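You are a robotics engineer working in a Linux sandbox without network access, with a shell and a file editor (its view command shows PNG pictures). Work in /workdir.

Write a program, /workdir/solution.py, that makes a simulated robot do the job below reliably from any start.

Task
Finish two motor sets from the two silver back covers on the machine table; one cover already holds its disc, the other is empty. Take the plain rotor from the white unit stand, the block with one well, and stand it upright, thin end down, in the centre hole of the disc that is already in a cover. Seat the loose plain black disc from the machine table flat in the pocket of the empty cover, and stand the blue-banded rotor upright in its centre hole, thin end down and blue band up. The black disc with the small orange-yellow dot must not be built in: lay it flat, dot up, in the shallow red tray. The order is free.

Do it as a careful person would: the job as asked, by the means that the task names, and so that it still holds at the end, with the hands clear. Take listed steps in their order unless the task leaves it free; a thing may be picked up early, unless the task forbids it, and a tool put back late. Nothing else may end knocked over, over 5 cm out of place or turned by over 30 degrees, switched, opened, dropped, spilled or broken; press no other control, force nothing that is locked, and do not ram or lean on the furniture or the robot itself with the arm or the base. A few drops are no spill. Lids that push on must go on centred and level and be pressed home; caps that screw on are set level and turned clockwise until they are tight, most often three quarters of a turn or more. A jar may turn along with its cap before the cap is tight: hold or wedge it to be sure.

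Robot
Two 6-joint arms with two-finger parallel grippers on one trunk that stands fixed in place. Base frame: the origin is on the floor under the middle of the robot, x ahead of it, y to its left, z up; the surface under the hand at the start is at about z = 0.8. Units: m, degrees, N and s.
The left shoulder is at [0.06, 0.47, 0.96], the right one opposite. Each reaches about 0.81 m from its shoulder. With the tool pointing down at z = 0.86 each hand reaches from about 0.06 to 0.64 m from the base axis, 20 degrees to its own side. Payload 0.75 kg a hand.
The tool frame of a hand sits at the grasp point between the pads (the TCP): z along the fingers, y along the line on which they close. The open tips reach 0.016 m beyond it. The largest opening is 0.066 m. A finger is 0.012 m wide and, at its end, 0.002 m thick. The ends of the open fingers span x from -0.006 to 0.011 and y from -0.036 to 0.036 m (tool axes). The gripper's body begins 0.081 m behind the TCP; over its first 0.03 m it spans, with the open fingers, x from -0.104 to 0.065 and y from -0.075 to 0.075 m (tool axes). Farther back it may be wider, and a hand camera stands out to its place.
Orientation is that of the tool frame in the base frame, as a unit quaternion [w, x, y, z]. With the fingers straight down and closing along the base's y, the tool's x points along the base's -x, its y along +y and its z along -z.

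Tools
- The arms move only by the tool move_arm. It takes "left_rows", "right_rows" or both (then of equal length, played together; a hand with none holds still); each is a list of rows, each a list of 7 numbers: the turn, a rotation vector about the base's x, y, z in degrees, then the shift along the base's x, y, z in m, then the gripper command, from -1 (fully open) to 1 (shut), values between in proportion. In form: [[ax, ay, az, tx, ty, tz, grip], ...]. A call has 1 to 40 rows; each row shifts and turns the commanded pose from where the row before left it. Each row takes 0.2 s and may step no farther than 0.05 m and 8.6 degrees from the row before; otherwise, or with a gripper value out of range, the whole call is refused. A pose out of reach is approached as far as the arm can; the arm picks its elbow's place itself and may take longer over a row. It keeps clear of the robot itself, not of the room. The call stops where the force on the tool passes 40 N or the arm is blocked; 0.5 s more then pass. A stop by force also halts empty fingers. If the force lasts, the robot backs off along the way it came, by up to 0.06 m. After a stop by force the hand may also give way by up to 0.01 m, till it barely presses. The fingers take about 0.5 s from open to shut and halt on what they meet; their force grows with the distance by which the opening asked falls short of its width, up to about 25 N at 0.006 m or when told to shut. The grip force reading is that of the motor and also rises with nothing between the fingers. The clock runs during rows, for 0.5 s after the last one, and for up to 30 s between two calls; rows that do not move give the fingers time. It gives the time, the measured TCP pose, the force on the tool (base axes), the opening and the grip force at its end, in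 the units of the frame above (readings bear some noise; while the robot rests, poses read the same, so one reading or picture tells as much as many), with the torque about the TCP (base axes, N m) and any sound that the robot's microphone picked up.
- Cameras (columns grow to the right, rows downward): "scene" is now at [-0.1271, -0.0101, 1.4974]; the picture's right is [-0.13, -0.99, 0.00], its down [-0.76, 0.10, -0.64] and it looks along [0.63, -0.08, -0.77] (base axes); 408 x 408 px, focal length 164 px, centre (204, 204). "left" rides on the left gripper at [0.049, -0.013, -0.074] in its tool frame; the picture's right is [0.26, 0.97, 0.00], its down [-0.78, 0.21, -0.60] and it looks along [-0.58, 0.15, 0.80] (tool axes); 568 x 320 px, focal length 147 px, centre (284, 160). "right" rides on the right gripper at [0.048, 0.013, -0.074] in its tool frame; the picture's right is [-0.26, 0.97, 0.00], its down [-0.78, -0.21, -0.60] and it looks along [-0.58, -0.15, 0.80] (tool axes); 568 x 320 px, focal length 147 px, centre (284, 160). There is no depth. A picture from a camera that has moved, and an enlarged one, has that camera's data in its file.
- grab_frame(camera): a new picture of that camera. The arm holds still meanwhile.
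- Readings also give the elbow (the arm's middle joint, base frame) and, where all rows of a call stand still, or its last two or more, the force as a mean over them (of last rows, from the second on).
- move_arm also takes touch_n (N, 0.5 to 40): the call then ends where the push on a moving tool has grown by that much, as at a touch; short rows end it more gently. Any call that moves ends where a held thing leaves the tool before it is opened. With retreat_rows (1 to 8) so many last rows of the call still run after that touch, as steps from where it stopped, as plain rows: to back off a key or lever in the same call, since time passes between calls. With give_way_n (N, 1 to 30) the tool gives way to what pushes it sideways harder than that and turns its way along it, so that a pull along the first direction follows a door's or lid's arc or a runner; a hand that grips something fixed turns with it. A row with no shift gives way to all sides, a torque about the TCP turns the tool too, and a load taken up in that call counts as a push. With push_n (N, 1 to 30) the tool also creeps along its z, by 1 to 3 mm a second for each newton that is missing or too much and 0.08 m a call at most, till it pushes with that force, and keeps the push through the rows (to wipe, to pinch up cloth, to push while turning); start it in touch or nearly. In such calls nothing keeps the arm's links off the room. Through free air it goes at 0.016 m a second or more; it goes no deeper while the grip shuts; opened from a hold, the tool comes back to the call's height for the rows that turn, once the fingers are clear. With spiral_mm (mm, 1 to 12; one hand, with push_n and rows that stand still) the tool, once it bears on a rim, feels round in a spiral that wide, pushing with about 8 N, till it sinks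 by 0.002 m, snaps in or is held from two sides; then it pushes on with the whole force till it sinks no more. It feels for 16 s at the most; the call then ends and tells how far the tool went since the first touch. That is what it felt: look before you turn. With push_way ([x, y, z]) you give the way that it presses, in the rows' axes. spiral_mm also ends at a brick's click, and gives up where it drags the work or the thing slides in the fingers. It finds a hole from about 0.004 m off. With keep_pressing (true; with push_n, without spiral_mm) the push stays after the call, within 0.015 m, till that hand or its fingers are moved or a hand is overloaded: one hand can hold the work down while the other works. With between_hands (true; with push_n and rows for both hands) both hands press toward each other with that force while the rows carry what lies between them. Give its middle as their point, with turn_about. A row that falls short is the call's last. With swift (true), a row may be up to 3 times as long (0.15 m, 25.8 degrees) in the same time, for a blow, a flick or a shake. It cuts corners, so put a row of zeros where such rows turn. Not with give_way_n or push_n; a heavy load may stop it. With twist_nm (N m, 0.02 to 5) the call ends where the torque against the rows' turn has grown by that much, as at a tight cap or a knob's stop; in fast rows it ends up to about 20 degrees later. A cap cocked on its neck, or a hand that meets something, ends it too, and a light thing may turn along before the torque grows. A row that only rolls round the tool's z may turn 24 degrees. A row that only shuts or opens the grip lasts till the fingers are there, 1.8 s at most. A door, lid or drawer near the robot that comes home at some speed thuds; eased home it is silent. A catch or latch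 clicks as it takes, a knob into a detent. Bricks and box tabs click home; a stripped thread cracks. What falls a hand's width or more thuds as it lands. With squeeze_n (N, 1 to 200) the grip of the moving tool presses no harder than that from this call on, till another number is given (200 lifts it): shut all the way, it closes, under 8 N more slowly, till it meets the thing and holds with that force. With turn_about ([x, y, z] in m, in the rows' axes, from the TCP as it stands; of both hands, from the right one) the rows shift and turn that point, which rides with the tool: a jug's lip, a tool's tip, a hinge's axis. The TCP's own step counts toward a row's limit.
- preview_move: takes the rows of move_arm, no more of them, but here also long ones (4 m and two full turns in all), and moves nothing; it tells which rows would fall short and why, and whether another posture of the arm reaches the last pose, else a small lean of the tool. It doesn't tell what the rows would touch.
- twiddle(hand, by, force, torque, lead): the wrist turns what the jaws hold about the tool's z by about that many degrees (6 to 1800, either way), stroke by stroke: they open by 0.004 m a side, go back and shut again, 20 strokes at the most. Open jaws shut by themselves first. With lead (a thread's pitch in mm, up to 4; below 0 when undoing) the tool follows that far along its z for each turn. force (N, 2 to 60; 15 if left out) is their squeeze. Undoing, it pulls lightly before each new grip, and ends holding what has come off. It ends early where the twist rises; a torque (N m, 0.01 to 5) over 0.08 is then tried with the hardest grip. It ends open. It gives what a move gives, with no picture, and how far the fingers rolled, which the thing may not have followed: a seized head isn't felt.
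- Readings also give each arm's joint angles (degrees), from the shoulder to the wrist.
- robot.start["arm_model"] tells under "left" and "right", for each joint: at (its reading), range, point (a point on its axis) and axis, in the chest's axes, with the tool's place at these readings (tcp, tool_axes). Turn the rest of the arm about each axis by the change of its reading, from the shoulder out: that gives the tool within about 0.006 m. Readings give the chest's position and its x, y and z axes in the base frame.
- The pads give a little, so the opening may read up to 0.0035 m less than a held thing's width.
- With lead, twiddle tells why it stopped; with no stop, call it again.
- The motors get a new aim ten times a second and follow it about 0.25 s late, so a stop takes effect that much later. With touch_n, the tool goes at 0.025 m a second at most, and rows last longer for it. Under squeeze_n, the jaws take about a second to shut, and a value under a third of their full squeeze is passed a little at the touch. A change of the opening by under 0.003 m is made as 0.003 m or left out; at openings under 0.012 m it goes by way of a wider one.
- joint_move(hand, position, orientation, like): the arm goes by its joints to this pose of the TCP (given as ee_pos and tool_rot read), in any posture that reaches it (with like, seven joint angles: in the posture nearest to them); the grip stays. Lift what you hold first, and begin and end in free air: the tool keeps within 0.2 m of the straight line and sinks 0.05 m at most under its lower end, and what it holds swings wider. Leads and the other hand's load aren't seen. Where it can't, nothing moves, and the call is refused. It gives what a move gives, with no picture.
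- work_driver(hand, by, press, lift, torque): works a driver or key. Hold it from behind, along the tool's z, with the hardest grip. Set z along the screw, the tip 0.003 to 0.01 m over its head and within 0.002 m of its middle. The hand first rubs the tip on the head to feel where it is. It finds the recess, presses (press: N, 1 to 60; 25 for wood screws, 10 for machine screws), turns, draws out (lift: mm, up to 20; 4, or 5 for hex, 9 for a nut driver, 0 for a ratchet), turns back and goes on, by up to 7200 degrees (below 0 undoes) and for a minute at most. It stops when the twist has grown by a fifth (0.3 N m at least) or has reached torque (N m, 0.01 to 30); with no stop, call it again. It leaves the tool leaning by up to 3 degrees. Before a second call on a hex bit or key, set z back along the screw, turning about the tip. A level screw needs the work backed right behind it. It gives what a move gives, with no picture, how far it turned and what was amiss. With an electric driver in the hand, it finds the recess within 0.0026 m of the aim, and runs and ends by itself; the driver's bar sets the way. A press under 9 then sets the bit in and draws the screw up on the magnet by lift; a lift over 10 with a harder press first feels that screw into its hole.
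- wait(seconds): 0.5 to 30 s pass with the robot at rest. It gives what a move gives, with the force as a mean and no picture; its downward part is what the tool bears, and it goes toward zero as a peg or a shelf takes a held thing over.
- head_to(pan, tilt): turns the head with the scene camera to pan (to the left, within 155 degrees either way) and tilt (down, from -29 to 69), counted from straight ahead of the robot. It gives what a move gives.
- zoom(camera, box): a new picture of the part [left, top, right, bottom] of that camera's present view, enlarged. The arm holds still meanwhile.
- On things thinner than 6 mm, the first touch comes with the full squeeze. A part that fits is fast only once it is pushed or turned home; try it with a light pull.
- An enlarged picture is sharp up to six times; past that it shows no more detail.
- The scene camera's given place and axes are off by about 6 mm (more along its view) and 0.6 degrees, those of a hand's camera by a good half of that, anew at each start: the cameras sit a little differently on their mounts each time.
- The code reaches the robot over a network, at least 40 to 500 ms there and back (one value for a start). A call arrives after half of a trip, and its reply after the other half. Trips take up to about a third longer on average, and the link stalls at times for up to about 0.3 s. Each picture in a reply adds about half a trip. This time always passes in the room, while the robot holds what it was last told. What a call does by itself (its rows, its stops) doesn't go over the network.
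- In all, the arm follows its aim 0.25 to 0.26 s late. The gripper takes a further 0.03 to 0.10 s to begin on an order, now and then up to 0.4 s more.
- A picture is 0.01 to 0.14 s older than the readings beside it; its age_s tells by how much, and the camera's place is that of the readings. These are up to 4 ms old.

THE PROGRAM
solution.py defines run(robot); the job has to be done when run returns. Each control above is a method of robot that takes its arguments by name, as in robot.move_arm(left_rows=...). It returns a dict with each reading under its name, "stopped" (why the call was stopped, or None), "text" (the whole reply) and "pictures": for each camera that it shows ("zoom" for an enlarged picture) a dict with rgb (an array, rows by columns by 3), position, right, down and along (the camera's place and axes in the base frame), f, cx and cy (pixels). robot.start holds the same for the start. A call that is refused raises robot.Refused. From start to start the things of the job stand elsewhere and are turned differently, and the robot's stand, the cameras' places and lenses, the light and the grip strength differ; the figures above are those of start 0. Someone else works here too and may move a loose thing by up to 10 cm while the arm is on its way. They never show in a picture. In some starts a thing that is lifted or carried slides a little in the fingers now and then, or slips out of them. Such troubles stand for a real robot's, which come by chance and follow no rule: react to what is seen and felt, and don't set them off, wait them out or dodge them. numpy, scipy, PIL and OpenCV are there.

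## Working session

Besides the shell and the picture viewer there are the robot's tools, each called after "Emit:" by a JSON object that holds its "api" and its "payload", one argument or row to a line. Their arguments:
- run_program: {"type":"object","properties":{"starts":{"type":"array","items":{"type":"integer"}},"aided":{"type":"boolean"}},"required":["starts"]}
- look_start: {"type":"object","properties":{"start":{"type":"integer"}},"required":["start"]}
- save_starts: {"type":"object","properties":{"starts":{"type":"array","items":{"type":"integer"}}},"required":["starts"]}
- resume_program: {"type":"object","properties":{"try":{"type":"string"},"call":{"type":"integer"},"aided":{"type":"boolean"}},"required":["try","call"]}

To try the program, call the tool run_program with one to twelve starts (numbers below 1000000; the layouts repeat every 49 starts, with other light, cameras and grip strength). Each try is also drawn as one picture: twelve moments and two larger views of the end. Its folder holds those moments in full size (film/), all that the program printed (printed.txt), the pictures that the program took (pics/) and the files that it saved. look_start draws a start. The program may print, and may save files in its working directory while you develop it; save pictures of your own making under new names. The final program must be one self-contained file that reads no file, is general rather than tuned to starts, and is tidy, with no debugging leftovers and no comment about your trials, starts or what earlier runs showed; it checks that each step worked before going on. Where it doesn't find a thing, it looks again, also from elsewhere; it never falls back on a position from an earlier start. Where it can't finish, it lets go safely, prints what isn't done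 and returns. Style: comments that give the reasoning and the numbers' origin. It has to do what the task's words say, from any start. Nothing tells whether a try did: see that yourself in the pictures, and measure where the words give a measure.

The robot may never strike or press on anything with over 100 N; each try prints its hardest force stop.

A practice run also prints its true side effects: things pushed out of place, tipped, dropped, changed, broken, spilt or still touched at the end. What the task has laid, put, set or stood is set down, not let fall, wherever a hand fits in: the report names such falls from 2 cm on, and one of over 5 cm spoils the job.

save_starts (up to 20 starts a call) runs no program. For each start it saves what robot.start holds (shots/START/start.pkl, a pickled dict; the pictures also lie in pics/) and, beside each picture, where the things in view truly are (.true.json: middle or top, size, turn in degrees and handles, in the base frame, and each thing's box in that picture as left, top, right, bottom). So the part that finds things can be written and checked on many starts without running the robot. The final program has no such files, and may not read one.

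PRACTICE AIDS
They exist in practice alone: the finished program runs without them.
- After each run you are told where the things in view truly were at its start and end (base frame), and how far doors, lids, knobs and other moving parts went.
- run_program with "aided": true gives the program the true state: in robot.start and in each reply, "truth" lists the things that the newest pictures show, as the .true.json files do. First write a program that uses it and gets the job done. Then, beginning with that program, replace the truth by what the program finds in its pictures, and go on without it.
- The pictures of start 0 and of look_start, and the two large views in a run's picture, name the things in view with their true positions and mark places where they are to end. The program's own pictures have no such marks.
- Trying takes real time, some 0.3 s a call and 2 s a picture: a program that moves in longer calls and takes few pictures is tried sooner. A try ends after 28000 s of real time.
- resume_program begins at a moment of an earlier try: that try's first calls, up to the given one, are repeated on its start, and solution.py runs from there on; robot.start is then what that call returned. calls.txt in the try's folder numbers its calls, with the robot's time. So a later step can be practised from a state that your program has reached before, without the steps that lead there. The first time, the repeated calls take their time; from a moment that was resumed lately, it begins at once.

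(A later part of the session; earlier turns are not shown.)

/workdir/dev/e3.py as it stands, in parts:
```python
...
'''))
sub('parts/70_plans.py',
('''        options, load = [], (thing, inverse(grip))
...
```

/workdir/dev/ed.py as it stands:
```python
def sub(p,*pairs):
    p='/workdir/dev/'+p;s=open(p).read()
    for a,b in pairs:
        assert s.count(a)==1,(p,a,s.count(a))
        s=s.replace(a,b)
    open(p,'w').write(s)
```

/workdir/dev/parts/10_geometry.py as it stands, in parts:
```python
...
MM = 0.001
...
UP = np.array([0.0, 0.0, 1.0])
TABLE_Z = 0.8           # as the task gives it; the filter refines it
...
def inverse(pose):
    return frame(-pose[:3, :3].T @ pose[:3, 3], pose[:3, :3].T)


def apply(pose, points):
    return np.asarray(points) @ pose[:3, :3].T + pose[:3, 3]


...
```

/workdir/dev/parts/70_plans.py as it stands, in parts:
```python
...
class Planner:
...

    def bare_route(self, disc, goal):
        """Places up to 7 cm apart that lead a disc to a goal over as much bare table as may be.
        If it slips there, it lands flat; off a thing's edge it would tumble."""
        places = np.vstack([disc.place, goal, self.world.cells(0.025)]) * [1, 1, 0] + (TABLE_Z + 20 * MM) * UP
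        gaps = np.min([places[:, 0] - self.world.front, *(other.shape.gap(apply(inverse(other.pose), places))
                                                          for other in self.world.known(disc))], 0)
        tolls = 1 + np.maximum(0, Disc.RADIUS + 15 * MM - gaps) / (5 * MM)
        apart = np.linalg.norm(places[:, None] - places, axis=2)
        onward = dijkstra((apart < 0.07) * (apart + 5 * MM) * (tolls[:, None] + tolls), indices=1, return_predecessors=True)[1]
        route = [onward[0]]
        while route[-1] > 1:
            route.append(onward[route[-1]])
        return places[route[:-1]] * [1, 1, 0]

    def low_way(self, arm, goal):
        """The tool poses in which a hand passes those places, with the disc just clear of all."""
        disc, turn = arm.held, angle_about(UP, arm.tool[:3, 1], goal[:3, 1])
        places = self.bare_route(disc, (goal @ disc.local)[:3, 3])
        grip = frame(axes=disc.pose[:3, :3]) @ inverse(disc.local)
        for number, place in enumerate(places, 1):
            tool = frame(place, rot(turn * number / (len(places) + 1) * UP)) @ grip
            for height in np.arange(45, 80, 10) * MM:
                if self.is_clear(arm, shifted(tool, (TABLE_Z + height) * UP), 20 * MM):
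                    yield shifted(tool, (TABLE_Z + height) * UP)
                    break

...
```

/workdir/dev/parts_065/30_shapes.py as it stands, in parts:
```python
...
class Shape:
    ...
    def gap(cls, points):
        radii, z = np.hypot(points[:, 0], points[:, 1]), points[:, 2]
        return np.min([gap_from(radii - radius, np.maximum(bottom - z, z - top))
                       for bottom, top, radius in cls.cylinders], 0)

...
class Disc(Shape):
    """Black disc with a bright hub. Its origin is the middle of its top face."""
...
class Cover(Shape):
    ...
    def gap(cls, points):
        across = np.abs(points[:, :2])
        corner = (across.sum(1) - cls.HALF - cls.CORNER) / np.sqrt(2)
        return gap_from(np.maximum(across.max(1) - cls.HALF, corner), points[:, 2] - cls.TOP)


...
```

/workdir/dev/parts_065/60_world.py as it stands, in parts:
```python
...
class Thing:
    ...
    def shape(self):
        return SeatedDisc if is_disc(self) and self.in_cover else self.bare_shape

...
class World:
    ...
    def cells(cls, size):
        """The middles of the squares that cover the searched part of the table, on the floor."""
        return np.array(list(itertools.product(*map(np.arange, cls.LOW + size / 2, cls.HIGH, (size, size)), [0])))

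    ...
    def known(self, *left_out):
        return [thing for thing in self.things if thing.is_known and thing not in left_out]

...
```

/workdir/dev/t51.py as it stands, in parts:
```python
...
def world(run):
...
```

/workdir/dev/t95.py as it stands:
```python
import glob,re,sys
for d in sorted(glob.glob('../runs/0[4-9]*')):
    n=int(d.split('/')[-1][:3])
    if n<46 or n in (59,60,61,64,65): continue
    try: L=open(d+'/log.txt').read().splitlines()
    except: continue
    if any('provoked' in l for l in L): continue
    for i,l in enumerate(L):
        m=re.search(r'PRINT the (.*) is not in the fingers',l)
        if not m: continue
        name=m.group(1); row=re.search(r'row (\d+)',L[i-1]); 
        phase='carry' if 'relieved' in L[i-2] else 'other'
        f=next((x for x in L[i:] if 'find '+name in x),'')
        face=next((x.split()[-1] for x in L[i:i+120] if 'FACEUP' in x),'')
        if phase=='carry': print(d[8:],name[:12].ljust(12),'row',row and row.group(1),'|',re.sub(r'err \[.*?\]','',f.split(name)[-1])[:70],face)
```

```bash
cd /workdir/dev; cat parts/30_shapes.py | sed -n 1,330p
```

```text
# ---------------------------------------------------------------- shapes
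# The parts' sizes were measured on enlarged pictures. An outline is a table with one row per
# edge point: place (3), tangent (3), direction in which the look grows (3), look (1).

def edge_rows(points, tangents, outward, look):
    rows = np.empty((len(points), 10))
    rows[:, :3], rows[:, 3:6], rows[:, 6:9], rows[:, 9] = points, tangents, outward, look
    return rows


def ring(radius, height, count, look, sign=1):
    outward = circle(count)
    tangents = outward[:, [1, 0, 2]] * [-1, 1, 0]
    return edge_rows(radius * outward + height * UP, tangents, sign * outward, look)


def segment(start, end, count, outward, look):
    points = start + (np.arange(count)[:, None] + 0.5) / count * (end - start)
    return edge_rows(points, unit(end - start), outward, look)


def prism_rim(corners, height, look):
    """Top rim of an upright prism, its corners given counterclockwise; a point every 7 mm."""
    corners = np.c_[corners, np.full(len(corners), height)]
    return np.vstack([segment(a, b, round(np.linalg.norm(b - a) / (7 * MM)), unit(np.cross(b - a, UP)), look)
                      for a, b in zip(corners, np.roll(corners, -1, 0))])


def lifted(rows, height):
    return rows + height * np.eye(10)[2]


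def facing(rim, eye):
    """Which rows of an upright wall's rim lie on the side toward the eye."""
    return ((eye - rim[:, :3])[:, :2] * rim[:, 6:8]).sum(1) > 0


def wall_outline(rim, depth, eye):
    """Outline of an upright body from its top rim: the near side shows the foot instead."""
    rim = rim.copy()
    rim[facing(rim, eye), 2] -= depth
    return rim


def rectangle(half_x, half_y):
    return np.array([[half_x, half_y], [-half_x, half_y], [-half_x, -half_y], [half_x, -half_y]])


def patch(radii, height):
    """Points on level rings, where a colour is looked for."""
    return np.vstack([radius * MM * circle(60) + height * UP for radius in radii])


def behind(cylinders, points, eye):
    """Which points are hidden from the eye by coaxial cylinders (bottom, top, radius)."""
    ray = eye - points + 1e-9
    a, b = (ray[:, :2] ** 2).sum(1), (ray[:, :2] * points[:, :2]).sum(1)
    hidden = np.zeros(len(points), bool)
    for bottom, top, radius in cylinders:
        slack = 0.2 * MM        # so that a body does not hide its own outline
        square = b ** 2 - a * ((points[:, :2] ** 2).sum(1) - (radius - slack) ** 2)
        root = np.sqrt(np.maximum(square, 0))
        ends = (np.array([[bottom + slack], [top - slack]]) - points[:, 2]) / ray[:, 2]
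        enter = np.maximum(np.maximum((-b - root) / a, ends.min(0)), 0)
        hidden |= (square > 0) & (enter < np.minimum(np.minimum((root - b) / a, ends.max(0)), 1))
    return hidden


def gap_from(*beyond):
    """Distance from a body, given how far points lie beyond its bounds; negative inside."""
    beyond = np.column_stack(beyond)
    return np.linalg.norm(np.maximum(beyond, 0), axis=1) + np.minimum(beyond.max(1), 0)


class Shape:
    """cylinders hide what is behind them; colour is found at the points of spots; misfit is the
    share by which a fitted outline may be off in size.

    A search tries the turns in yaws, up to the angle after which the shape repeats, and ends at
    a support of sure. It slides one outline over a whole cell of the table; the taller the shape,
    the smaller the cell has to be for top and foot to stay within 1 mm of their places.
    """

    cylinders, colour, spots, misfit = [], None, None, 0.003
    yaws, sure, cell = [0.0], 0.58, 0.12

    @classmethod
    def bare(cls, rows, pose, screens=()):
        """The rows that a camera sees past the shape itself and past screens (pose, cylinders)."""
        eye = inverse(pose)[:3, 3]
        for into, cylinders in [(np.eye(4), cls.cylinders), *screens]:
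            rows = rows[~behind(cylinders, apply(into, rows[:, :3]), apply(into, eye))]
        return rows

    @classmethod
    def edges(cls, pose, screens=()):
        return cls.bare(cls.outline(inverse(pose)[:3, 3]), pose, screens)

    @classmethod
    def has_colour(cls, view, pose, screens=()):
        return not cls.colour or view.share(cls.colour, apply(pose, cls.bare(cls.spots, pose, screens))) > 0.4

    @classmethod
    def gap(cls, points):
        radii, z = np.hypot(points[:, 0], points[:, 1]), points[:, 2]
        return np.min([gap_from(radii - radius, np.maximum(bottom - z, z - top))
                       for bottom, top, radius in cls.cylinders], 0)

    @classmethod
    def surface(cls):
        """Points that stand for the shape when it is carried."""
        return np.vstack([radius * circle(12) + z * UP for *ends, radius in cls.cylinders for z in ends])


class Disc(Shape):
    """Black disc with a bright hub. Its origin is the middle of its top face."""

    RADIUS, THICKNESS, HUB, MASS = 29.5 * MM, 9 * MM, 9 * MM, 0.15
    cylinders = [(-THICKNESS, 0, RADIUS)]
    colour, spots, sure = "black", patch(range(12, 28, 2), 0), 0.8
    rim, hub = ring(RADIUS, 0, 64, BRIGHTER), ring(HUB, 0, 40, BRIGHTER, -1)
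    resting, underside = frame((0, 0, TABLE_Z + THICKNESS)), frame(-THICKNESS * UP, rot([np.pi, 0, 0]))

    @classmethod
    def outline(cls, eye):
        return np.vstack([wall_outline(cls.rim, cls.THICKNESS, eye), cls.hub])

    @classmethod
    def has_dot(cls, view, pose):
        return view.share("yellow", apply(pose, cls.spots)) > 0.006     # it is a fiftieth of the face


class SeatedDisc(Disc):
    """In a pocket's shade the black rim does not show; the hub does."""

    @classmethod
    def outline(cls, eye):
        return cls.hub


class Cover(Shape):
    """Square cover with cut corners, a round boss and a pocket. Origin: the middle of its foot."""

    HALF, CORNER, PLATE, TOP = 40 * MM, 26.1 * MM, 20 * MM, 24 * MM
    FLOOR, POCKET, MOUTH = 13 * MM, 31.5 * MM, 32.7 * MM
    yaws, cell, resting = np.arange(0, 90, 10) * DEG, 0.06, frame((0, 0, TABLE_Z))
    rim = prism_rim([(HALF, CORNER), (CORNER, HALF), (-CORNER, HALF), (-HALF, CORNER), (-HALF, -CORNER),
                     (-CORNER, -HALF), (CORNER, -HALF), (HALF, -CORNER)], PLATE, ANY_EDGE)
    mouth = ring(MOUTH, TOP, 32, ANY_EDGE)
    seat = frame((0, 0, FLOOR + Disc.THICKNESS))

    @classmethod
    def outline(cls, eye):
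        return np.vstack([wall_outline(cls.rim, cls.PLATE, eye), cls.mouth])

    @classmethod
    def gap(cls, points):
        across = np.abs(points[:, :2])
        corner = (across.sum(1) - cls.HALF - cls.CORNER) / np.sqrt(2)
        return gap_from(np.maximum(across.max(1) - cls.HALF, corner), points[:, 2] - cls.TOP)


class FullCover(Cover):
    """With a disc in it, whose hub shows even where glare hides the cover's edges."""

    colour, spots = Disc.colour, apply(Cover.seat, Disc.spots)

    @classmethod
    def outline(cls, eye):
        return np.vstack([super().outline(eye), lifted(Disc.hub, cls.seat[2, 3])])


class EmptyCover(Cover):
    """The bearing on the pocket's floor is matt: hole, light ring, dark seal, light ring."""

    bearing = np.vstack([ring(radius * MM, Cover.FLOOR, 24, BRIGHTER, sign)
                         for radius, sign in ((6.8, 1), (9.2, -1), (11.9, 1))])

    @classmethod
    def outline(cls, eye):
        points = cls.bearing[:, :3]
        at_mouth = points + (eye - points) * (cls.TOP - cls.FLOOR) / (eye[2] - cls.FLOOR)
        return np.vstack([super().outline(eye), cls.bearing[np.hypot(*at_mouth[:, :2].T) < cls.POCKET]])


class Rotor(Shape):
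    """Stepped steel shaft. Origin: the middle of its thick body; z points from the thin end."""

    FOOT, RADIUS, MASS = -67 * MM, 20 * MM, 0.65
    cylinders = (np.array([(0, 24, 6), (24, 30, 8.5), (30, 36, 12), (36, 98, 20), (98, 104, 11),
                           (104, 160, 9.5)]) * MM + [FOOT, FOOT, 0])
    yaws, resting = np.arange(0, 360, 5) * DEG, frame((0, 0, TABLE_Z + RADIUS), rot([0, np.pi / 2, 0]))
    foot, on_foot = frame(FOOT * UP), frame(-FOOT * UP)     # the foot in the rotor's frame, and the reverse
    misfit = 0.03       # as the light falls, the end plates show one edge or the other
    # The chamfered foot, two steps, the body's ends and the chamfered top; the seams in the body.
    rims, seams = (np.vstack([ring(radius * MM, (height - 67) * MM, count, ANY_EDGE) for height, radius, count in rings])
                   for rings in ([(0, 5, 16), (24, 8.5, 12), (30, 12, 12), (36, 20, 24), (98, 20, 24), (160, 8.5, 12)],
                                 [(38.2, 20, 20), (67, 20, 24), (95.8, 20, 20)]))
    flank = np.vstack([segment(np.array([radius, 0, bottom + MM]), np.array([radius, 0, top - MM]), count, UP, 0)
                       for (bottom, top, radius), count in zip(cylinders, (12, 2, 2, 18, 1, 12))])

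    @classmethod
    def outline(cls, eye):
        radii, heights = cls.flank[:, :1], cls.flank[:, 2:3]
        grazing = np.arccos(np.minimum(radii / np.hypot(eye[0], eye[1]), 1))
        rows = [cls.rims, cls.seams] if np.linalg.norm(eye) < 0.25 else [cls.rims]      # too fine from afar
        for angles in (bearing(eye) - grazing, bearing(eye) + grazing):     # where the sight grazes it
            outward = np.c_[np.cos(angles), np.sin(angles), 0 * angles]
            rows.append(edge_rows(radii * outward + heights * UP, UP, outward, ANY_EDGE))
        return np.vstack(rows)

    @classmethod
    def heights_for(cls, width):
        """Heights on the axis, about 12 mm apart, at which the rotor is nearest to this width."""
        misses = np.abs(2 * cls.cylinders[:, 2] - width)
        return [height for bottom, top, _ in cls.cylinders[misses < misses.min() + 3.5 * MM]
                for height in np.arange(bottom + 4 * MM, top, 12 * MM)]


class BlueRotor(Rotor):
    BAND = Rotor.FOOT + 108 * MM, Rotor.FOOT + 118.5 * MM
    colour, spots = "blue", patch([9.6], np.mean(BAND) + MM)
    band = np.vstack([ring(9.6 * MM, height, 24, BLUER) for height in BAND])
    band[:, 6:9] = np.repeat([UP, -UP], 24, 0)

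    @classmethod
    def outline(cls, eye):
        return np.vstack([super().outline(eye), cls.band])


class Stand(Shape):
    """White block with the well in its middle. Origin: the middle of its foot."""

    HALF, TOP = 55 * MM, 68 * MM
    cylinders = [(0, TOP, HALF)]
    colour, spots = "bright", patch([35, 45], TOP)
    yaws, cell, resting = np.arange(0, 90, 6) * DEG, 0.04, frame((0, 0, TABLE_Z))
    rim = prism_rim(rectangle(HALF, HALF), TOP, ANY_EDGE)
    seat = frame((0, 0, TOP + 31 * MM))     # the rotor's body, 62 mm long, rests on the top

    @classmethod
    def outline(cls, eye):
        return np.vstack([wall_outline(cls.rim, cls.TOP, eye), cls.rim[facing(cls.rim, eye)]])

    @classmethod
    def gap(cls, points):
        return gap_from(np.abs(points[:, :2]) - cls.HALF, points[:, 2] - cls.TOP)


class FullStand(Stand):
    """With the rotor in it. Bare, it looks much like a machine's base, and glare hides its edges."""

    RISE = Stand.seat[2, 3]
    cylinders = np.vstack([Stand.cylinders, Rotor.cylinders + [RISE, RISE, 0]])

    @classmethod
    def outline(cls, eye):
        return np.vstack([super().outline(eye), lifted(Rotor.outline(eye - cls.RISE * UP), cls.RISE)])


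class Tray(Shape):
    """Shallow red tray. Origin: the middle of its foot."""

    HALF, TOP, FLOOR, WALL = np.array([78, 73]) * MM, 30 * MM, 4 * MM, 4 * MM
    colour, spots = "red", patch([20, 40, 60], 10 * MM)
    yaws, cell, resting = np.arange(0, 180, 10) * DEG, 0.06, frame((0, 0, TABLE_Z))
    rim = prism_rim(rectangle(*HALF), TOP, REDDER)
    rim = rim[(np.abs(rim[:, :2]) < HALF - 10 * MM).any(1)]     # the corners are round

    @classmethod
    def outline(cls, eye):
        return wall_outline(cls.rim, cls.TOP, eye) * ([1] * 6 + [-1] * 3 + [1])

    @classmethod
    def holds(cls, pose):
        """Whether a disc at this pose is in the tray. Beside it, it would be far farther out."""
        return (np.abs(pose[:2, 3]) < cls.HALF - Disc.RADIUS / 2).all() and pose[2, 3] < cls.TOP

    @classmethod
    def gap(cls, points):
        """From the wall, taken 10 mm thicker outward so that no finger seems to fit through it."""
        beyond = gap_from(np.abs(points[:, :2]) - cls.HALF)
        return gap_from(np.maximum(beyond - 10 * MM, -beyond - cls.WALL), points[:, 2] - cls.TOP)


class Gripper:
    """The hand in its tool frame; a finger's y counts outward from its pad."""

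    TIP, TIP_X = 15.5 * MM, (-4 * MM, 6.4 * MM)
    POINT = frame((np.mean(TIP_X), 0, TIP))     # the end of the shut fingers
    PAD = 3 * MM * UP                           # where a rotor's axis passes between them
    # The three straight edges of a fingertip that the hand's camera sees, and their outsides.
    EDGES = np.array([[(6.44, 2.09, 15), (10.34, 10.77, -5), (1, 0, 0)],
                      [(5, 0, 15.42), (-2.5, 0, 15.5), (0, -0.5, 1)],
                      [(-3.96, 0.11, 14), (-11.4, 2.14, -6), (-1, -0.5, 0)]]) * MM
    TAPER = np.array([[(-4, 0, 15.5), (-4, 2, 15.5), (6.4, 2, 15.5), (6.4, 0, 15.5)],
                      [(-27, 4, -55), (-27, 30, -55), (20, 31, -55), (20, 4, -55)]]) * MM
    # With its bow and its slide, this is what a finger hides from the camera.
    HULL = np.vstack([*TAPER, np.array([(20, 41, -41), (22, 50, -66), (-27, 0, -80)]) * MM])
    # Spheres of 12 mm that fill the body, the bracket behind it and the camera.
    BODY = np.array([(*point, 12) for point in itertools.chain(
        itertools.product((-23, 0, 23), range(-63, 64, 21), (-87, -105, -122)),
        itertools.product((-92, -70, -48), (-18, 0, 18), (-97, -122)),
        itertools.product((40, 54), (-15, 0, 15), (-78, -95)))]) * MM

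    @staticmethod
    def on_both(points, opening):
        return [(points + [0, opening / 2, 0]) * [1, side, 1] for side in (1, -1)]

    @classmethod
    def tips(cls, opening):
        return np.array(cls.on_both(cls.POINT[:3, 3], opening))

    @classmethod
    def outline(cls, opening):
        return np.vstack([segment(*(line + [0, opening / 2, 0]) * [1, side, 1], 10, outward * [1, side, 1], BRIGHTER)
                          for side in (1, -1) for line, outward in zip(cls.EDGES[:, :2], cls.EDGES[:, 2])])

    @classmethod
    def fingers(cls, opening):
        """Points along the fingers' edges."""
        shares = np.array([0, 0.06, 0.12, 0.2, 0.3, 0.4, 0.55, 0.7, 0.85, 1])[:, None, None]
        corners = cls.TAPER[0] + shares * (cls.TAPER[1] - cls.TAPER[0])
        points = np.concatenate([corners, (corners + np.roll(corners, 1, 1)) / 2]).reshape(-1, 3)
        return np.vstack(cls.on_both(points, opening))
```

```bash
cd /workdir/dev; python3 t95.py; cat t40.py | head -60; grep -n "def cells" -A14 parts/60_world.py; grep -n "def room_round" -A14 parts/60_world.py
```

```text
047_start111 dotted disc  row 32 |  Disc  tilt 0.0/0 true [0.71, -0.279, 0.81] 
047_start112 plain disc   row 12 |  Disc  tilt 0.0/0 true [0.368, -0.177, 0.804] 
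047_start113 dotted disc  row 18 |  MISSING 
051_start135 plain disc   row 8 |  Disc  tilt 0.0/0 true [0.331, -0.141, 0.804] True
051_start135 plain disc   row 5 |  Disc  tilt 0.0/0 true [0.341, -0.136, 0.804] True
052_start157 dotted disc  row 22 |  Disc  tilt 0.0/0 true [0.631, -0.17, 0.806] 
052_start162 dotted disc  row 6 |  Disc  tilt 0.0/0 true [0.349, 0.086, 0.806] 
052_start162 dotted disc  row 5 |  Disc  tilt 0.0/0 true [0.361, 0.087, 0.806] 
053_start167 plain disc   row 8 |  Disc  tilt 0.0/0 true [0.393, -0.079, 0.804] True
053_start172 dotted disc  row 25 |  Disc  tilt 0.0/0 true [0.651, -0.186, 0.81] 
056_start183 dotted disc  row 25 |  Disc  tilt 0.1/177 true [0.744, -0.251, 0.809] 
056_start183 blue-banded  row 14 |  BlueRotor  tilt 90.0/90 true [0.409, -0.381, 0.82] 
057_start183 dotted disc  row 9 |  Disc  tilt 29.2/149 true [0.692, -0.216, 0.818] False
058_start183 dotted disc  row 36 |  Disc  tilt 0.1/0 true [0.668, -0.301, 0.81] 
062_start211 plain disc   row 6 |  Disc  tilt 0.0/0 true [0.333, -0.112, 0.804] True
062_start214 dotted disc  row 18 |  Disc  tilt 23.7/26 true [0.57, -0.078, 0.818] 
062_start216 dotted disc  row 21 |  Disc  tilt 1.1/0 true [0.612, -0.034, 0.828] 
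063_start224 dotted disc  row 31 |  Disc  tilt 0.1/0 true [0.597, 0.016, 0.828] 
066_start235 dotted disc  row 5 |  Disc  tilt 0.0/0 true [0.342, -0.014, 0.806] 
066_start249 blue-banded  row 14 |  BlueRotor  tilt 90.0/90 true [0.439, -0.113, 0.82] 
066_start250 plain disc   row 9 |  Disc  tilt 0.0/0 true [0.399, -0.228, 0.804] True
066_start250 plain disc   row 8 |  Disc  tilt 0.0/0 true [0.426, -0.204, 0.804] True
066_start251 dotted disc  row 22 |  Disc  tilt 0.2/0 true [0.584, -0.069, 0.828] 
067_start256 plain disc   row 13 |  Disc  tilt 0.0/0 true [0.424, -0.185, 0.804] True
067_start262 dotted disc  row 26 |  MISSING 
from t39 import *
def synth(seed):
    rng = np.random.default_rng(seed); st = pickle.load(open('../shots/0/start.pkl','rb')); J = Job(type('R', (), dict(start=st, Refused=Exception))); W = J.world
    off = np.array([rng.choice([0, .05]), rng.choice([-.05, 0, .05]), 0]); W.front = .263 + off[0]
    def put(th, c, yaw=None): th.put(frame(off + (c[0], c[1], 0), rot((rng.uniform(0, 6.3) if yaw is None else yaw) * UP)) @ th.family.resting, np.zeros(6))
    put(W.stand, (.477, .065), 0); put(W.tray, (rng.uniform(.61, .71), rng.uniform(-.29, -.22))); put(W.filled_cover, (.415, .23), 0)
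    put(W.empty_cover, (rng.uniform(.43, .48), rng.uniform(-.14, -.055))); put(W.blue_rotor, (.442, -.253), 0)
    W.built_in_disc.put(W.filled_cover.pose @ Cover.seat, np.zeros(6), host=W.filled_cover); W.plain_rotor.put(W.stand.pose @ Stand.seat, np.zeros(6))
    for th, ys in (W.plain_disc, (-.2, -.05)), (W.dotted_disc, (-.11, .17)):
        while True:
            put(th, (rng.uniform(.3, .39), rng.uniform(*ys)))
            if W.is_free(th, th.pose, .012): break
    return J, rng, off, put
if __name__ == '__main__':
  for s in range(int(sys.argv[1]), int(sys.argv[2]), 2):
    J, rng, off, put = synth(s); row = []; W = J.world
    for th in J.anchors:
        if len(sys.argv) > 3:
            if th.family is not Rotor: finish(J, th); continue
            while True:
                put(th, (rng.uniform(.3, .52), rng.uniform(-.33, .05) if th is W.blue_rotor else rng.uniform(-.1, .4)))
                if W.is_free(th, th.pose, .0): break
            row.append('%s yaw %.0f' % (th.place[:2], bearing(th.pose[:3, 2]) / DEG))
        row.append(describe(J, th)); finish(J, th)
    print(s, off[:2], ' | '.join(row), flush=True)
164:    def cells(cls, size):
165-        """The middles of the squares that cover the searched part of the table, on the floor."""
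166-        return np.array(list(itertools.product(*map(np.arange, cls.LOW + size / 2, cls.HIGH, (size, size)), [0])))
167-
168-    @staticmethod
169-    def find_front(view):
170-        """The x of the table's near edge: where the head's picture grows brighter all across."""
171-        xs, ys = np.meshgrid(np.arange(0.17, 0.4, 2 * MM), np.arange(-0.25, 0.25, 0.01), indexing="ij")
172-        points = apply(inverse(view.read_pose), np.stack([xs, ys, 0 * xs + TABLE_Z], -1))
173-        brightness = sample(view.rgb, view.project(points)).mean(2)
174-        steps = np.median(brightness[10:] - brightness[:-10], axis=1)
175-        return xs[5:-5, 0][steps > 0.8 * steps.max()].mean()
176-
177-    def known(self, *left_out):
178-        return [thing for thing in self.things if thing.is_known and thing not in left_out]
368:    def room_round(self, thing, points):
369-        """The least gap between these points and all things but one."""
370-        return min((other.shape.gap(apply(inverse(other.pose), points)).min() for other in self.known(thing)),
371-                   default=np.inf)
372-
373-    def is_free(self, thing, pose, least):
374-        """Whether a disc or rotor at this pose would be at least so far from the other things."""
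375-        return thing.family not in (Disc, Rotor) or self.room_round(thing, apply(pose, thing.shape.surface())) > least
376-
377-    def is_itself(self, view, thing, pose):
378-        """Tell look-alikes apart by their colour, the dot and the band."""
379-        if not thing.shape.has_colour(view, pose, self.screens(thing)):
380-            return False
381-        if thing is self.plain_disc:
382-            return not Disc.has_dot(view, pose)
```

```bash
cd /workdir/dev; cat > /tmp/e.py <<'EOF'
from ed import sub
sub('parts/70_plans.py', ('''        places = np.vstack([disc.place, goal, self.world.cells(0.025)]) * [1, 1, 0] + (TABLE_Z + 20 * MM) * UP
        gaps = np.min([places[:, 0] - self.world.front, *(other.shape.gap(apply(inverse(other.pose), places))
                                                          for other in self.world.known(disc))], 0)
        tolls = 1 + np.maximum(0, Disc.RADIUS + 15 * MM - gaps) / (5 * MM)
        apart = np.linalg.norm(places[:, None] - places, axis=2)
        onward = dijkstra((apart < 0.07) * (apart + 5 * MM) * (tolls[:, None] + tolls), indices=1, return_predecessors=True)[1]
        route = [onward[0]]
        while route[-1] > 1:
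            route.append(onward[route[-1]])
        return places[route[:-1]] * [1, 1, 0]
''', '''        places = np.vstack([disc.place, goal, self.world.cells(0.025)]) * [1, 1, 0]
        gaps = places[:, 0] - self.world.front
        for other, (height, spare) in itertools.product(self.world.known(disc), [(20, 0), (65, 30)]):
            points = apply(inverse(other.pose), places + (TABLE_Z + height * MM) * UP)
            if height < 30 or other.shape.gap(points).min() < 0:
                gaps = np.minimum(gaps, other.shape.gap(points) - spare * MM)
        tolls = 1 + np.maximum(0, Disc.RADIUS + 15 * MM - gaps) / (5 * MM)
        apart = np.linalg.norm(places[:, None] - places, axis=2)
        costs = (apart < 0.07) * (apart + 5 * MM) * (tolls[:, None] + tolls)
        onward = dijkstra(costs, indices=1, return_predecessors=True)[1]
        route = [onward[0]]
        while route[-1] > 1:
            route.append(onward[route[-1]])
        return places[route[:-1]]
'''))
EOF
PYTHONPATH=. python3 /tmp/e.py; OMP_NUM_THREADS=1 python3 t97.py 0 12
```

```text
0 plain disc right lean 15  vias 2/2 rows 19 t 0.6 h [41. 42. 44. 45. 46. 46. 46. 46. 47. 48. 49. 51. 52. 52. 53. 54. 55. 56. 57.] roll 3.0
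0 dotted disc right lean 25  vias 12/12 rows 58 t 2.2 h [38. 36. 36. 36. 41. 36. 36. 49. 36. 36. 47. 56. 56. 58. 45.] roll 5.0
1 plain disc right lean 5  vias 2/2 rows 18 t 0.6 h [39. 38. 37. 36. 52. 50. 48. 46. 47. 49. 50. 51. 52. 53. 54. 55. 56. 56.] roll 0.0
1 dotted disc right lean 25  vias 12/12 rows 63 t 2.1 h [39. 36. 36. 36. 36. 52. 50. 62. 50. 36. 36. 46. 56. 56. 61. 72.] roll 12.0
2 plain disc right lean 5  vias 4/4 rows 26 t 0.9 h [38. 36. 36. 36. 36. 36. 36. 36. 36. 36. 53. 51. 50. 49. 48. 46. 47. 48. 50. 51. 52. 53. 54. 55. 56. 56.] roll 0.0
2 dotted disc right lean 25  vias 9/9 rows 43 t 1.7 h [39. 36. 41. 36. 36. 54. 47. 39. 56. 56. 56. 51. 41. 39. 49.] roll 26.0
3 plain disc right lean 5  vias 2/2 rows 14 t 0.6 h [39. 37. 36. 52. 50. 48. 46. 48. 49. 51. 52. 54. 55. 56.] roll 0.0
3 dotted disc right lean 15  vias 13/13 rows 76 t 2.2 h [40. 37. 36. 36. 36. 36. 48. 36. 36. 36. 36. 55. 57. 57. 64. 49.] roll 9.0
4 plain disc right lean 15  vias 3/3 rows 21 t 0.7 h [39. 37. 36. 36. 36. 45. 55. 52. 49. 46. 47. 48. 49. 50. 51. 52. 53. 54. 55. 56. 56.] roll 1.0
4 dotted disc right lean 35  vias 11/15 rows 89 t 2.1 h [42. 36. 37. 36. 36. 36. 56. 67. 68. 56. 38. 46. 58. 57. 54.] roll 64.0
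5 plain disc right lean 15  vias 3/3 rows 22 t 0.7 h [39. 37. 36. 36. 36. 36. 36. 53. 52. 51. 49. 48. 46. 47. 49. 50. 51. 52. 53. 54. 55. 56.] roll 10.0
5 dotted disc right lean 35  vias 12/12 rows 79 t 2.2 h [40. 38. 36. 37. 37. 50. 36. 46. 44. 36. 40. 49. 56. 57. 61. 72.] roll 57.0
6 plain disc right lean 15  vias 2/2 rows 17 t 0.6 h [40. 39. 39. 38. 38. 37. 36. 54. 53. 51. 50. 48. 46. 49. 51. 54. 56.] roll 7.0
6 dotted disc right lean 25  vias 11/11 rows 55 t 2.0 h [40. 38. 37. 36. 36. 36. 36. 54. 48. 46. 50. 36. 47. 36. 56. 56. 57. 36. 49.] roll 5.0
7 plain disc right lean 15  vias 4/4 rows 25 t 0.9 h [39. 38. 37. 36. 36. 36. 36. 54. 50. 47. 44. 40. 36. 45. 55. 52. 49. 46. 48. 49. 51. 52. 54. 55. 57.] roll 11.0
7 dotted disc right lean 45  vias 9/9 rows 58 t 1.7 h [40. 39. 36. 36. 45. 53. 54. 36. 36. 38. 57. 56. 56. 65. 61.] roll 22.0
8 plain disc right lean 5  vias 3/3 rows 23 t 0.7 h [40. 39. 39. 38. 37. 36. 39. 43. 46. 63. 60. 57. 53. 50. 46. 47. 49. 50. 52. 53. 54. 55. 56.] roll 0.0
8 dotted disc right lean 35  vias 9/12 rows 76 t 1.8 h [40. 36. 36. 37. 61. 71. 68. 65. 66. 46. 38. 56. 56. 56. 67. 49.] roll 78.0
9 plain disc right lean 15  vias 3/3 rows 25 t 0.8 h [40. 39. 39. 38. 37. 36. 54. 52. 50. 48. 46. 46. 46. 46. 47. 48. 49. 50. 51. 52. 53. 54. 55. 56. 56.] roll 14.0
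9 dotted disc right lean 15  vias 7/7 rows 43 t 1.4 h [39. 36. 49. 50. 56. 46. 55. 53. 50. 46. 62. 56. 58. 39. 49.] roll 2.0
10 plain disc right lean 15  vias 2/2 rows 13 t 0.6 h [39. 37. 36. 46. 55. 52. 49. 46. 48. 50. 52. 54. 57.] roll 1.0
10 dotted disc right lean 35  vias 15/15 rows 87 t 2.6 h [40. 37. 36. 36. 46. 61. 56. 50. 36. 36. 36. 56. 56. 58. 43.] roll 61.0
11 plain disc right lean 5  vias 2/2 rows 15 t 0.6 h [39. 37. 36. 52. 50. 48. 46. 47. 49. 50. 52. 53. 54. 55. 56.] roll 0.0
11 dotted disc right lean 15  vias 11/11 rows 58 t 2.0 h [39. 37. 53. 36. 51. 49. 40. 36. 36. 36. 39. 44. 67. 56. 53.] roll 4.0
```

View /tmp/m.png

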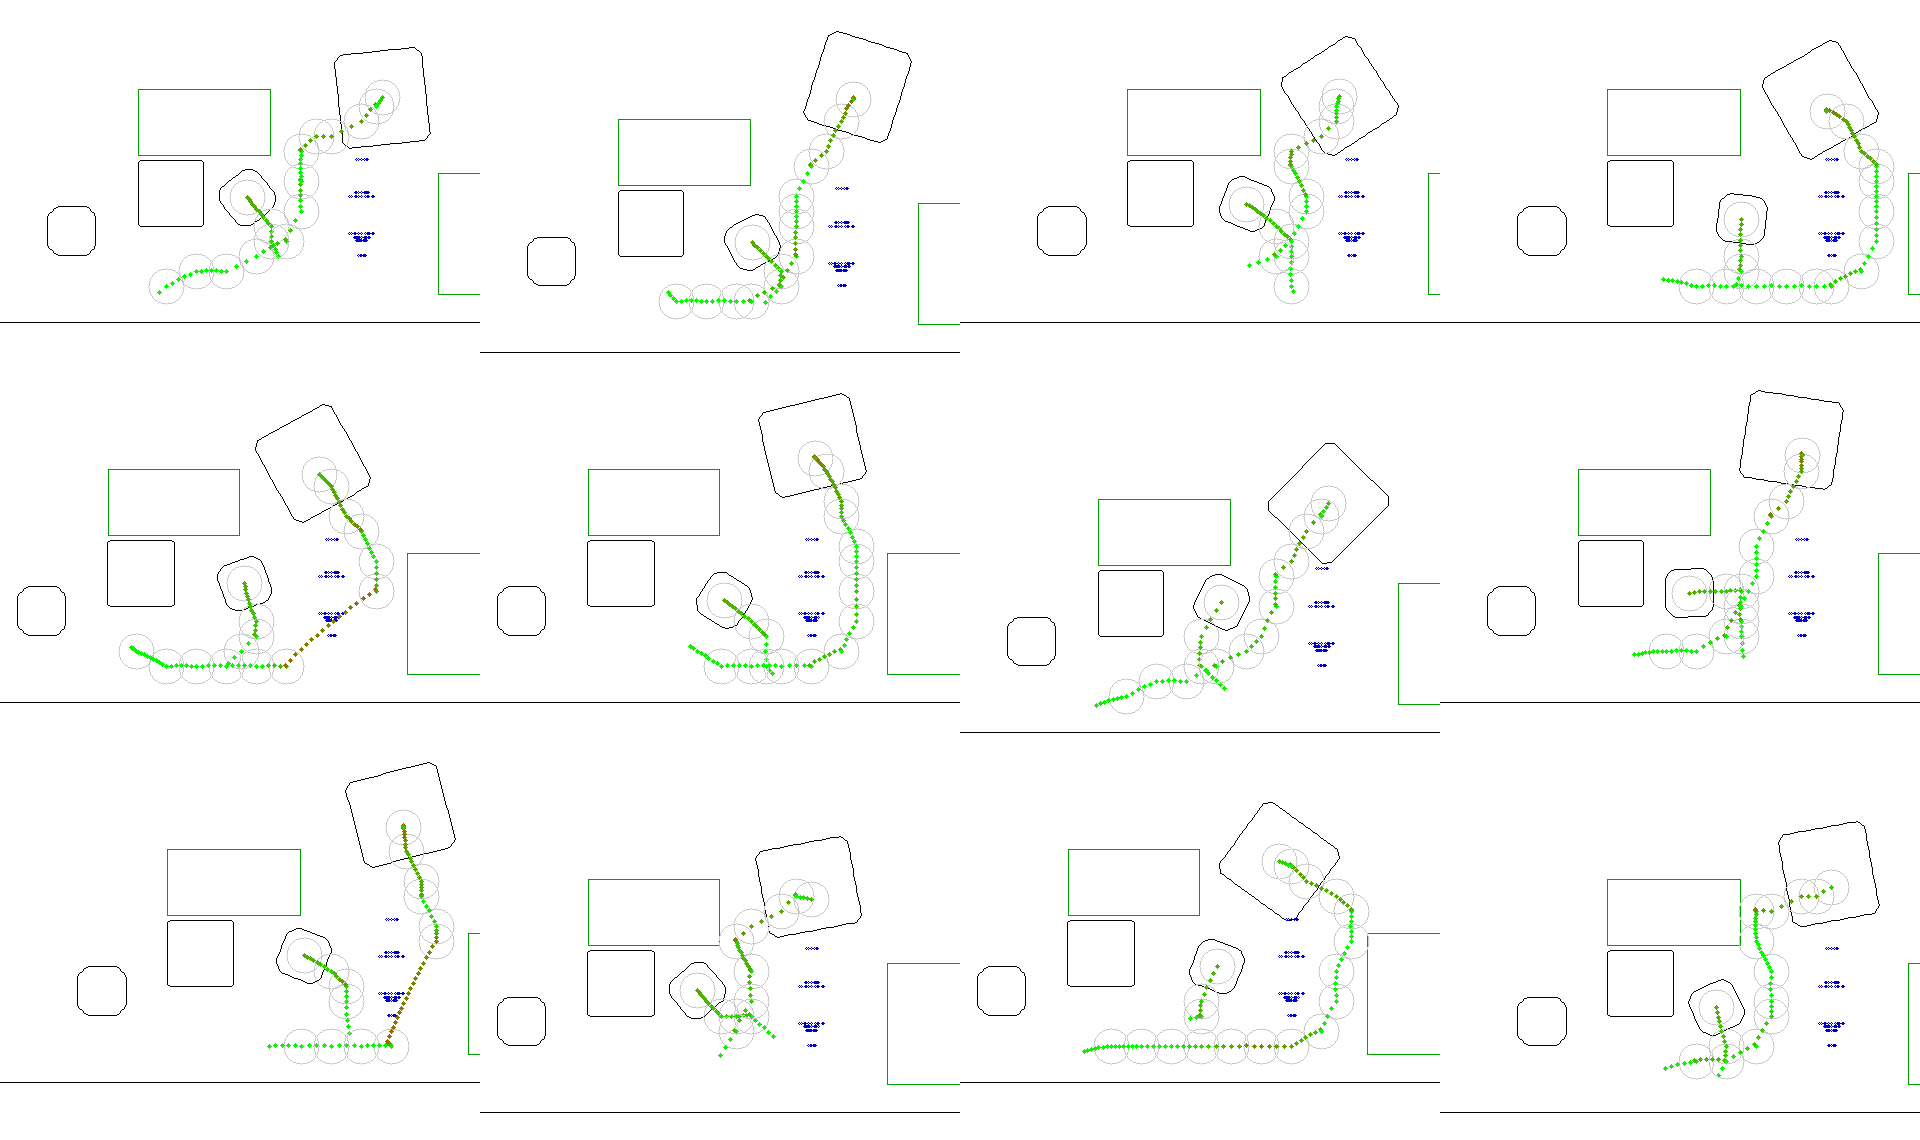

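```bash
cd /workdir/dev; cat > /tmp/e.py <<'EOF'
from ed import sub
s=open('parts/70_plans.py').read()
a=s.index('    def bare_route'); b=s.index('    def low_way')
new='''    def bare_route(self, disc, goal):
        """Places up to 7 cm apart that lead a disc to a goal, over bare table as far as may be.

        What slips there lands flat; off a thing's edge it tumbles, the more the higher it has
        to go. So a stretch counts threefold over a flat thing, and far more near a tall one.
        """
        places = np.vstack([disc.place, goal, self.world.cells(0.025)]) * [1, 1, 0]
        tolls = np.where(places[:, 0] < self.world.front + 40 * MM, 10.0, 1.0)
        for other in self.world.known(disc):
            height, reach, toll = (60, 75, 20) if other.shape.gap(apply(inverse(other.pose), other.place * [1, 1, 0] + (TABLE_Z + 60 * MM) * UP)[None])[0] < 0 else (20, 45, 2)
            gaps = other.shape.gap(apply(inverse(other.pose), places + (TABLE_Z + height * MM) * UP))
            tolls += toll * np.clip(1 - gaps / (reach * MM), 0, 1)
        apart = np.linalg.norm(places[:, None] - places, axis=2)
        costs = (apart < 0.07) * (apart + 5 * MM) * (tolls[:, None] + tolls)
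        onward = dijkstra(costs, indices=1, return_predecessors=True)[1]
        route = [onward[0]]
        while route[-1] > 1:
            route.append(onward[route[-1]])
        return places[route[:-1]]

'''
open('parts/70_plans.py','w').write(s[:a]+new+s[b:])
EOF
PYTHONPATH=. python3 /tmp/e.py; OMP_NUM_THREADS=1 python3 t97.py 0 12 | grep dotted; sed -n 1,130p parts/60_world.py
```

```text
0 dotted disc right lean 25  vias 11/11 rows 52 t 2.0 h [39. 37. 36. 36. 36. 36. 50. 54. 36. 36. 41. 56. 63. 58. 56. 58. 36. 49.] roll 4.0
1 dotted disc right lean 25  vias 11/11 rows 62 t 2.0 h [39. 36. 36. 36. 36. 52. 50. 62. 50. 40. 36. 56. 56. 56. 64. 60.] roll 12.0
2 dotted disc right lean 25  vias 7/7 rows 35 t 1.3 h [39. 37. 52. 49. 46. 50. 54. 39. 46. 53. 56. 56. 56. 46. 47. 48. 48. 49.] roll 26.0
3 dotted disc right lean 15  vias 10/10 rows 56 t 1.8 h [39. 37. 36. 51. 47. 36. 49. 60. 46. 56. 56. 56. 60. 46.] roll 3.0
4 dotted disc right lean 35  vias 11/11 rows 66 t 1.9 h [42. 37. 36. 36. 36. 36. 36. 51. 52. 48. 75. 60. 56. 56. 56. 56. 51.] roll 31.0
5 dotted disc right lean 35  vias 9/9 rows 56 t 1.7 h [39. 36. 52. 46. 53. 46. 56. 57. 36. 46. 63. 56. 57. 56.] roll 41.0
6 dotted disc right lean 25  vias 11/11 rows 55 t 2.0 h [40. 38. 37. 36. 36. 36. 36. 54. 48. 46. 50. 36. 47. 36. 56. 56. 57. 36. 49.] roll 5.0
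7 dotted disc right lean 45  vias 9/9 rows 58 t 1.7 h [40. 39. 36. 36. 45. 53. 54. 36. 36. 38. 57. 56. 56. 65. 61.] roll 22.0
8 dotted disc right lean 35  vias 9/9 rows 50 t 1.7 h [39. 37. 36. 36. 49. 46. 63. 50. 46. 46. 56. 56. 56. 56. 61. 68. 61.] roll 57.0
9 dotted disc right lean 15  vias 5/5 rows 28 t 1.0 h [39. 37. 54. 49. 46. 46. 65. 61. 56. 56. 56. 60. 67. 60.] roll 1.0
10 dotted disc right lean 35  vias 12/12 rows 63 t 2.3 h [40. 38. 36. 36. 36. 36. 36. 49. 54. 56. 72. 56. 56. 56. 56. 52.] roll 33.0
11 dotted disc right lean 15  vias 8/8 rows 47 t 1.7 h [39. 38. 53. 52. 36. 47. 51. 47. 41. 38. 43. 64. 60. 56. 56. 53.] roll 2.0
# ---------------------------------------------------------------- seeing the things

class Thing:
    """A part with its pose: on the table, in a hand (holder), or in a cover or the tray (host).

    It moves with its holder or host. Its correction is in its own axes.
    """

    def __init__(self, belief, name, shape):
        self.belief, self.name, self.bare_shape = belief, name, shape
        self.family = next(kind for kind in (Disc, Cover, Rotor, Stand, Tray) if issubclass(shape, kind))
        self.base = self.holder = self.host = self.last_pose = None
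        self.is_seated = False      # a disc that is known to lie flat in its cover's pocket
        self.is_shy = False         # a hand's camera has found it where the head did not
        self.may_be_flipped = False     # a disc that has fallen, until its proper face is seen
        self.wrong = []             # places where it was believed to be and could not be had
        self.bumps = []             # places beside it where a fingertip may have met something unknown
        self.fit = None             # how it was last seen

    def put(self, pose, sigma, holder=None, host=None):
        self.holder, self.host, self.is_shy = holder, host, False
        self.base = inverse(self.carrier_pose) @ pose
        self.belief.reset(self.name, sigma)

    def flip(self):
        """Count a held disc's other face as its top."""
        self.put(self.pose @ Disc.underside, spreads(0.5, 0.5), self.holder)

    @property
    def in_cover(self):
        return self.host is not None and self.host.family is Cover

    @property
    def shape(self):
        return SeatedDisc if is_disc(self) and self.in_cover else self.bare_shape

    @property
    def is_known(self):
        return self.base is not None

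    @property
    def local(self):
        return corrected(self.base, self.belief[self.name])

    @property
    def keys(self):
        carrier = self.holder or self.host
        return [self.name] + (carrier.keys if carrier else [])

    @property
    def carrier_pose(self):
        return self.holder.tool if self.holder else self.host.pose if self.host else np.eye(4)

    @property
    def pose(self):
        return self.carrier_pose @ self.local

    @property
    def place(self):
        return self.pose[:3, 3]

    @property
    def lowest(self):
        return apply(self.pose, self.shape.surface())[:, 2].min()

    def clearance(self, points):
        """The least level gap between these points and its bumps, each taken as 20 mm wide."""
        return min((np.hypot(*(points - bump)[:, :2].T).min() for bump in self.bumps), default=np.inf) - 10 * MM

    def sliding(self, shift_mm, turn_degrees):
        """Spread of a move over the table, in the thing's axes."""
        upward = np.abs(self.pose[2, :3]).round()
        return spreads(shift_mm * (1 - upward), turn_degrees * upward)


def is_disc(thing):
    return thing.family is Disc


def is_lying(thing, pose):
    return not is_disc(thing) and abs(pose[2, 2]) < 0.5


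class Eye:
    """A camera; it takes enlarged pictures of given places."""

    def __init__(self, robot, belief, arm, arms):
        self.robot, self.belief, self.arm, self.arms_in_view = robot, belief, arm, [arm] if arm else arms
        self.name = arm.side if arm else "scene"
        self.whole = View(robot.start["pictures"][self.name])
        self.keys = arm.keys if arm else ["scene"]
        if not arm:
            belief.reset("scene", spreads((6, 6, 10), 0.6))     # as the task states

    @property
    def pose(self):
        if self.arm:
            return self.arm.tool @ self.arm.camera_in_tool
        return corrected(self.whole.read_pose, self.belief["scene"])

    def bounds(self, points):
        """Corners of the part of the whole picture in which these points lie."""
        pixels = np.clip(self.whole.project(apply(inverse(self.pose), points)), 0, self.whole.size)
        return pixels.min(0), pixels.max(0)

    def zoom(self, corner, size):
        picture = self.robot.zoom(camera=self.name, box=np.r_[corner, corner + size].tolist())["pictures"]["zoom"]
        if self.arm:        # it may have crept on since its last reading
            self.arm.note_pose(View(picture).read_pose @ inverse(self.arm.mount))
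        return picture

    def masked(self, view):
        """The view with those fingers marked that are nearer than what they hold."""
        view.hidden[:] = 0
        for arm in self.arms_in_view:
            tool = inverse(self.pose) @ arm.tool
            for finger in Gripper.on_both(Gripper.HULL, arm.opening):
                if np.linalg.norm(apply(tool, finger).mean(0)) < np.linalg.norm(tool[:3, 3]):
                    hull = cv2.convexHull(np.rint(view.project(apply(tool, finger))).astype(np.int32))
                    cv2.fillConvexPoly(view.hidden, hull, 1)
                    cv2.polylines(view.hidden, [hull], True, 1, thickness=9)
        return view

    def close_up(self, points, margin):
        """The points with a margin (px of the whole picture), enlarged six times at the most."""
        low, high = self.bounds(points)
        size = self.whole.size * np.clip(((high - low + 2 * margin) / self.whole.size).max(), 1 / 6, 1)
        return self.masked(View(self.zoom(np.clip((low + high - size) / 2, 0, self.whole.size - size), size)))

    def panorama(self, points):
```

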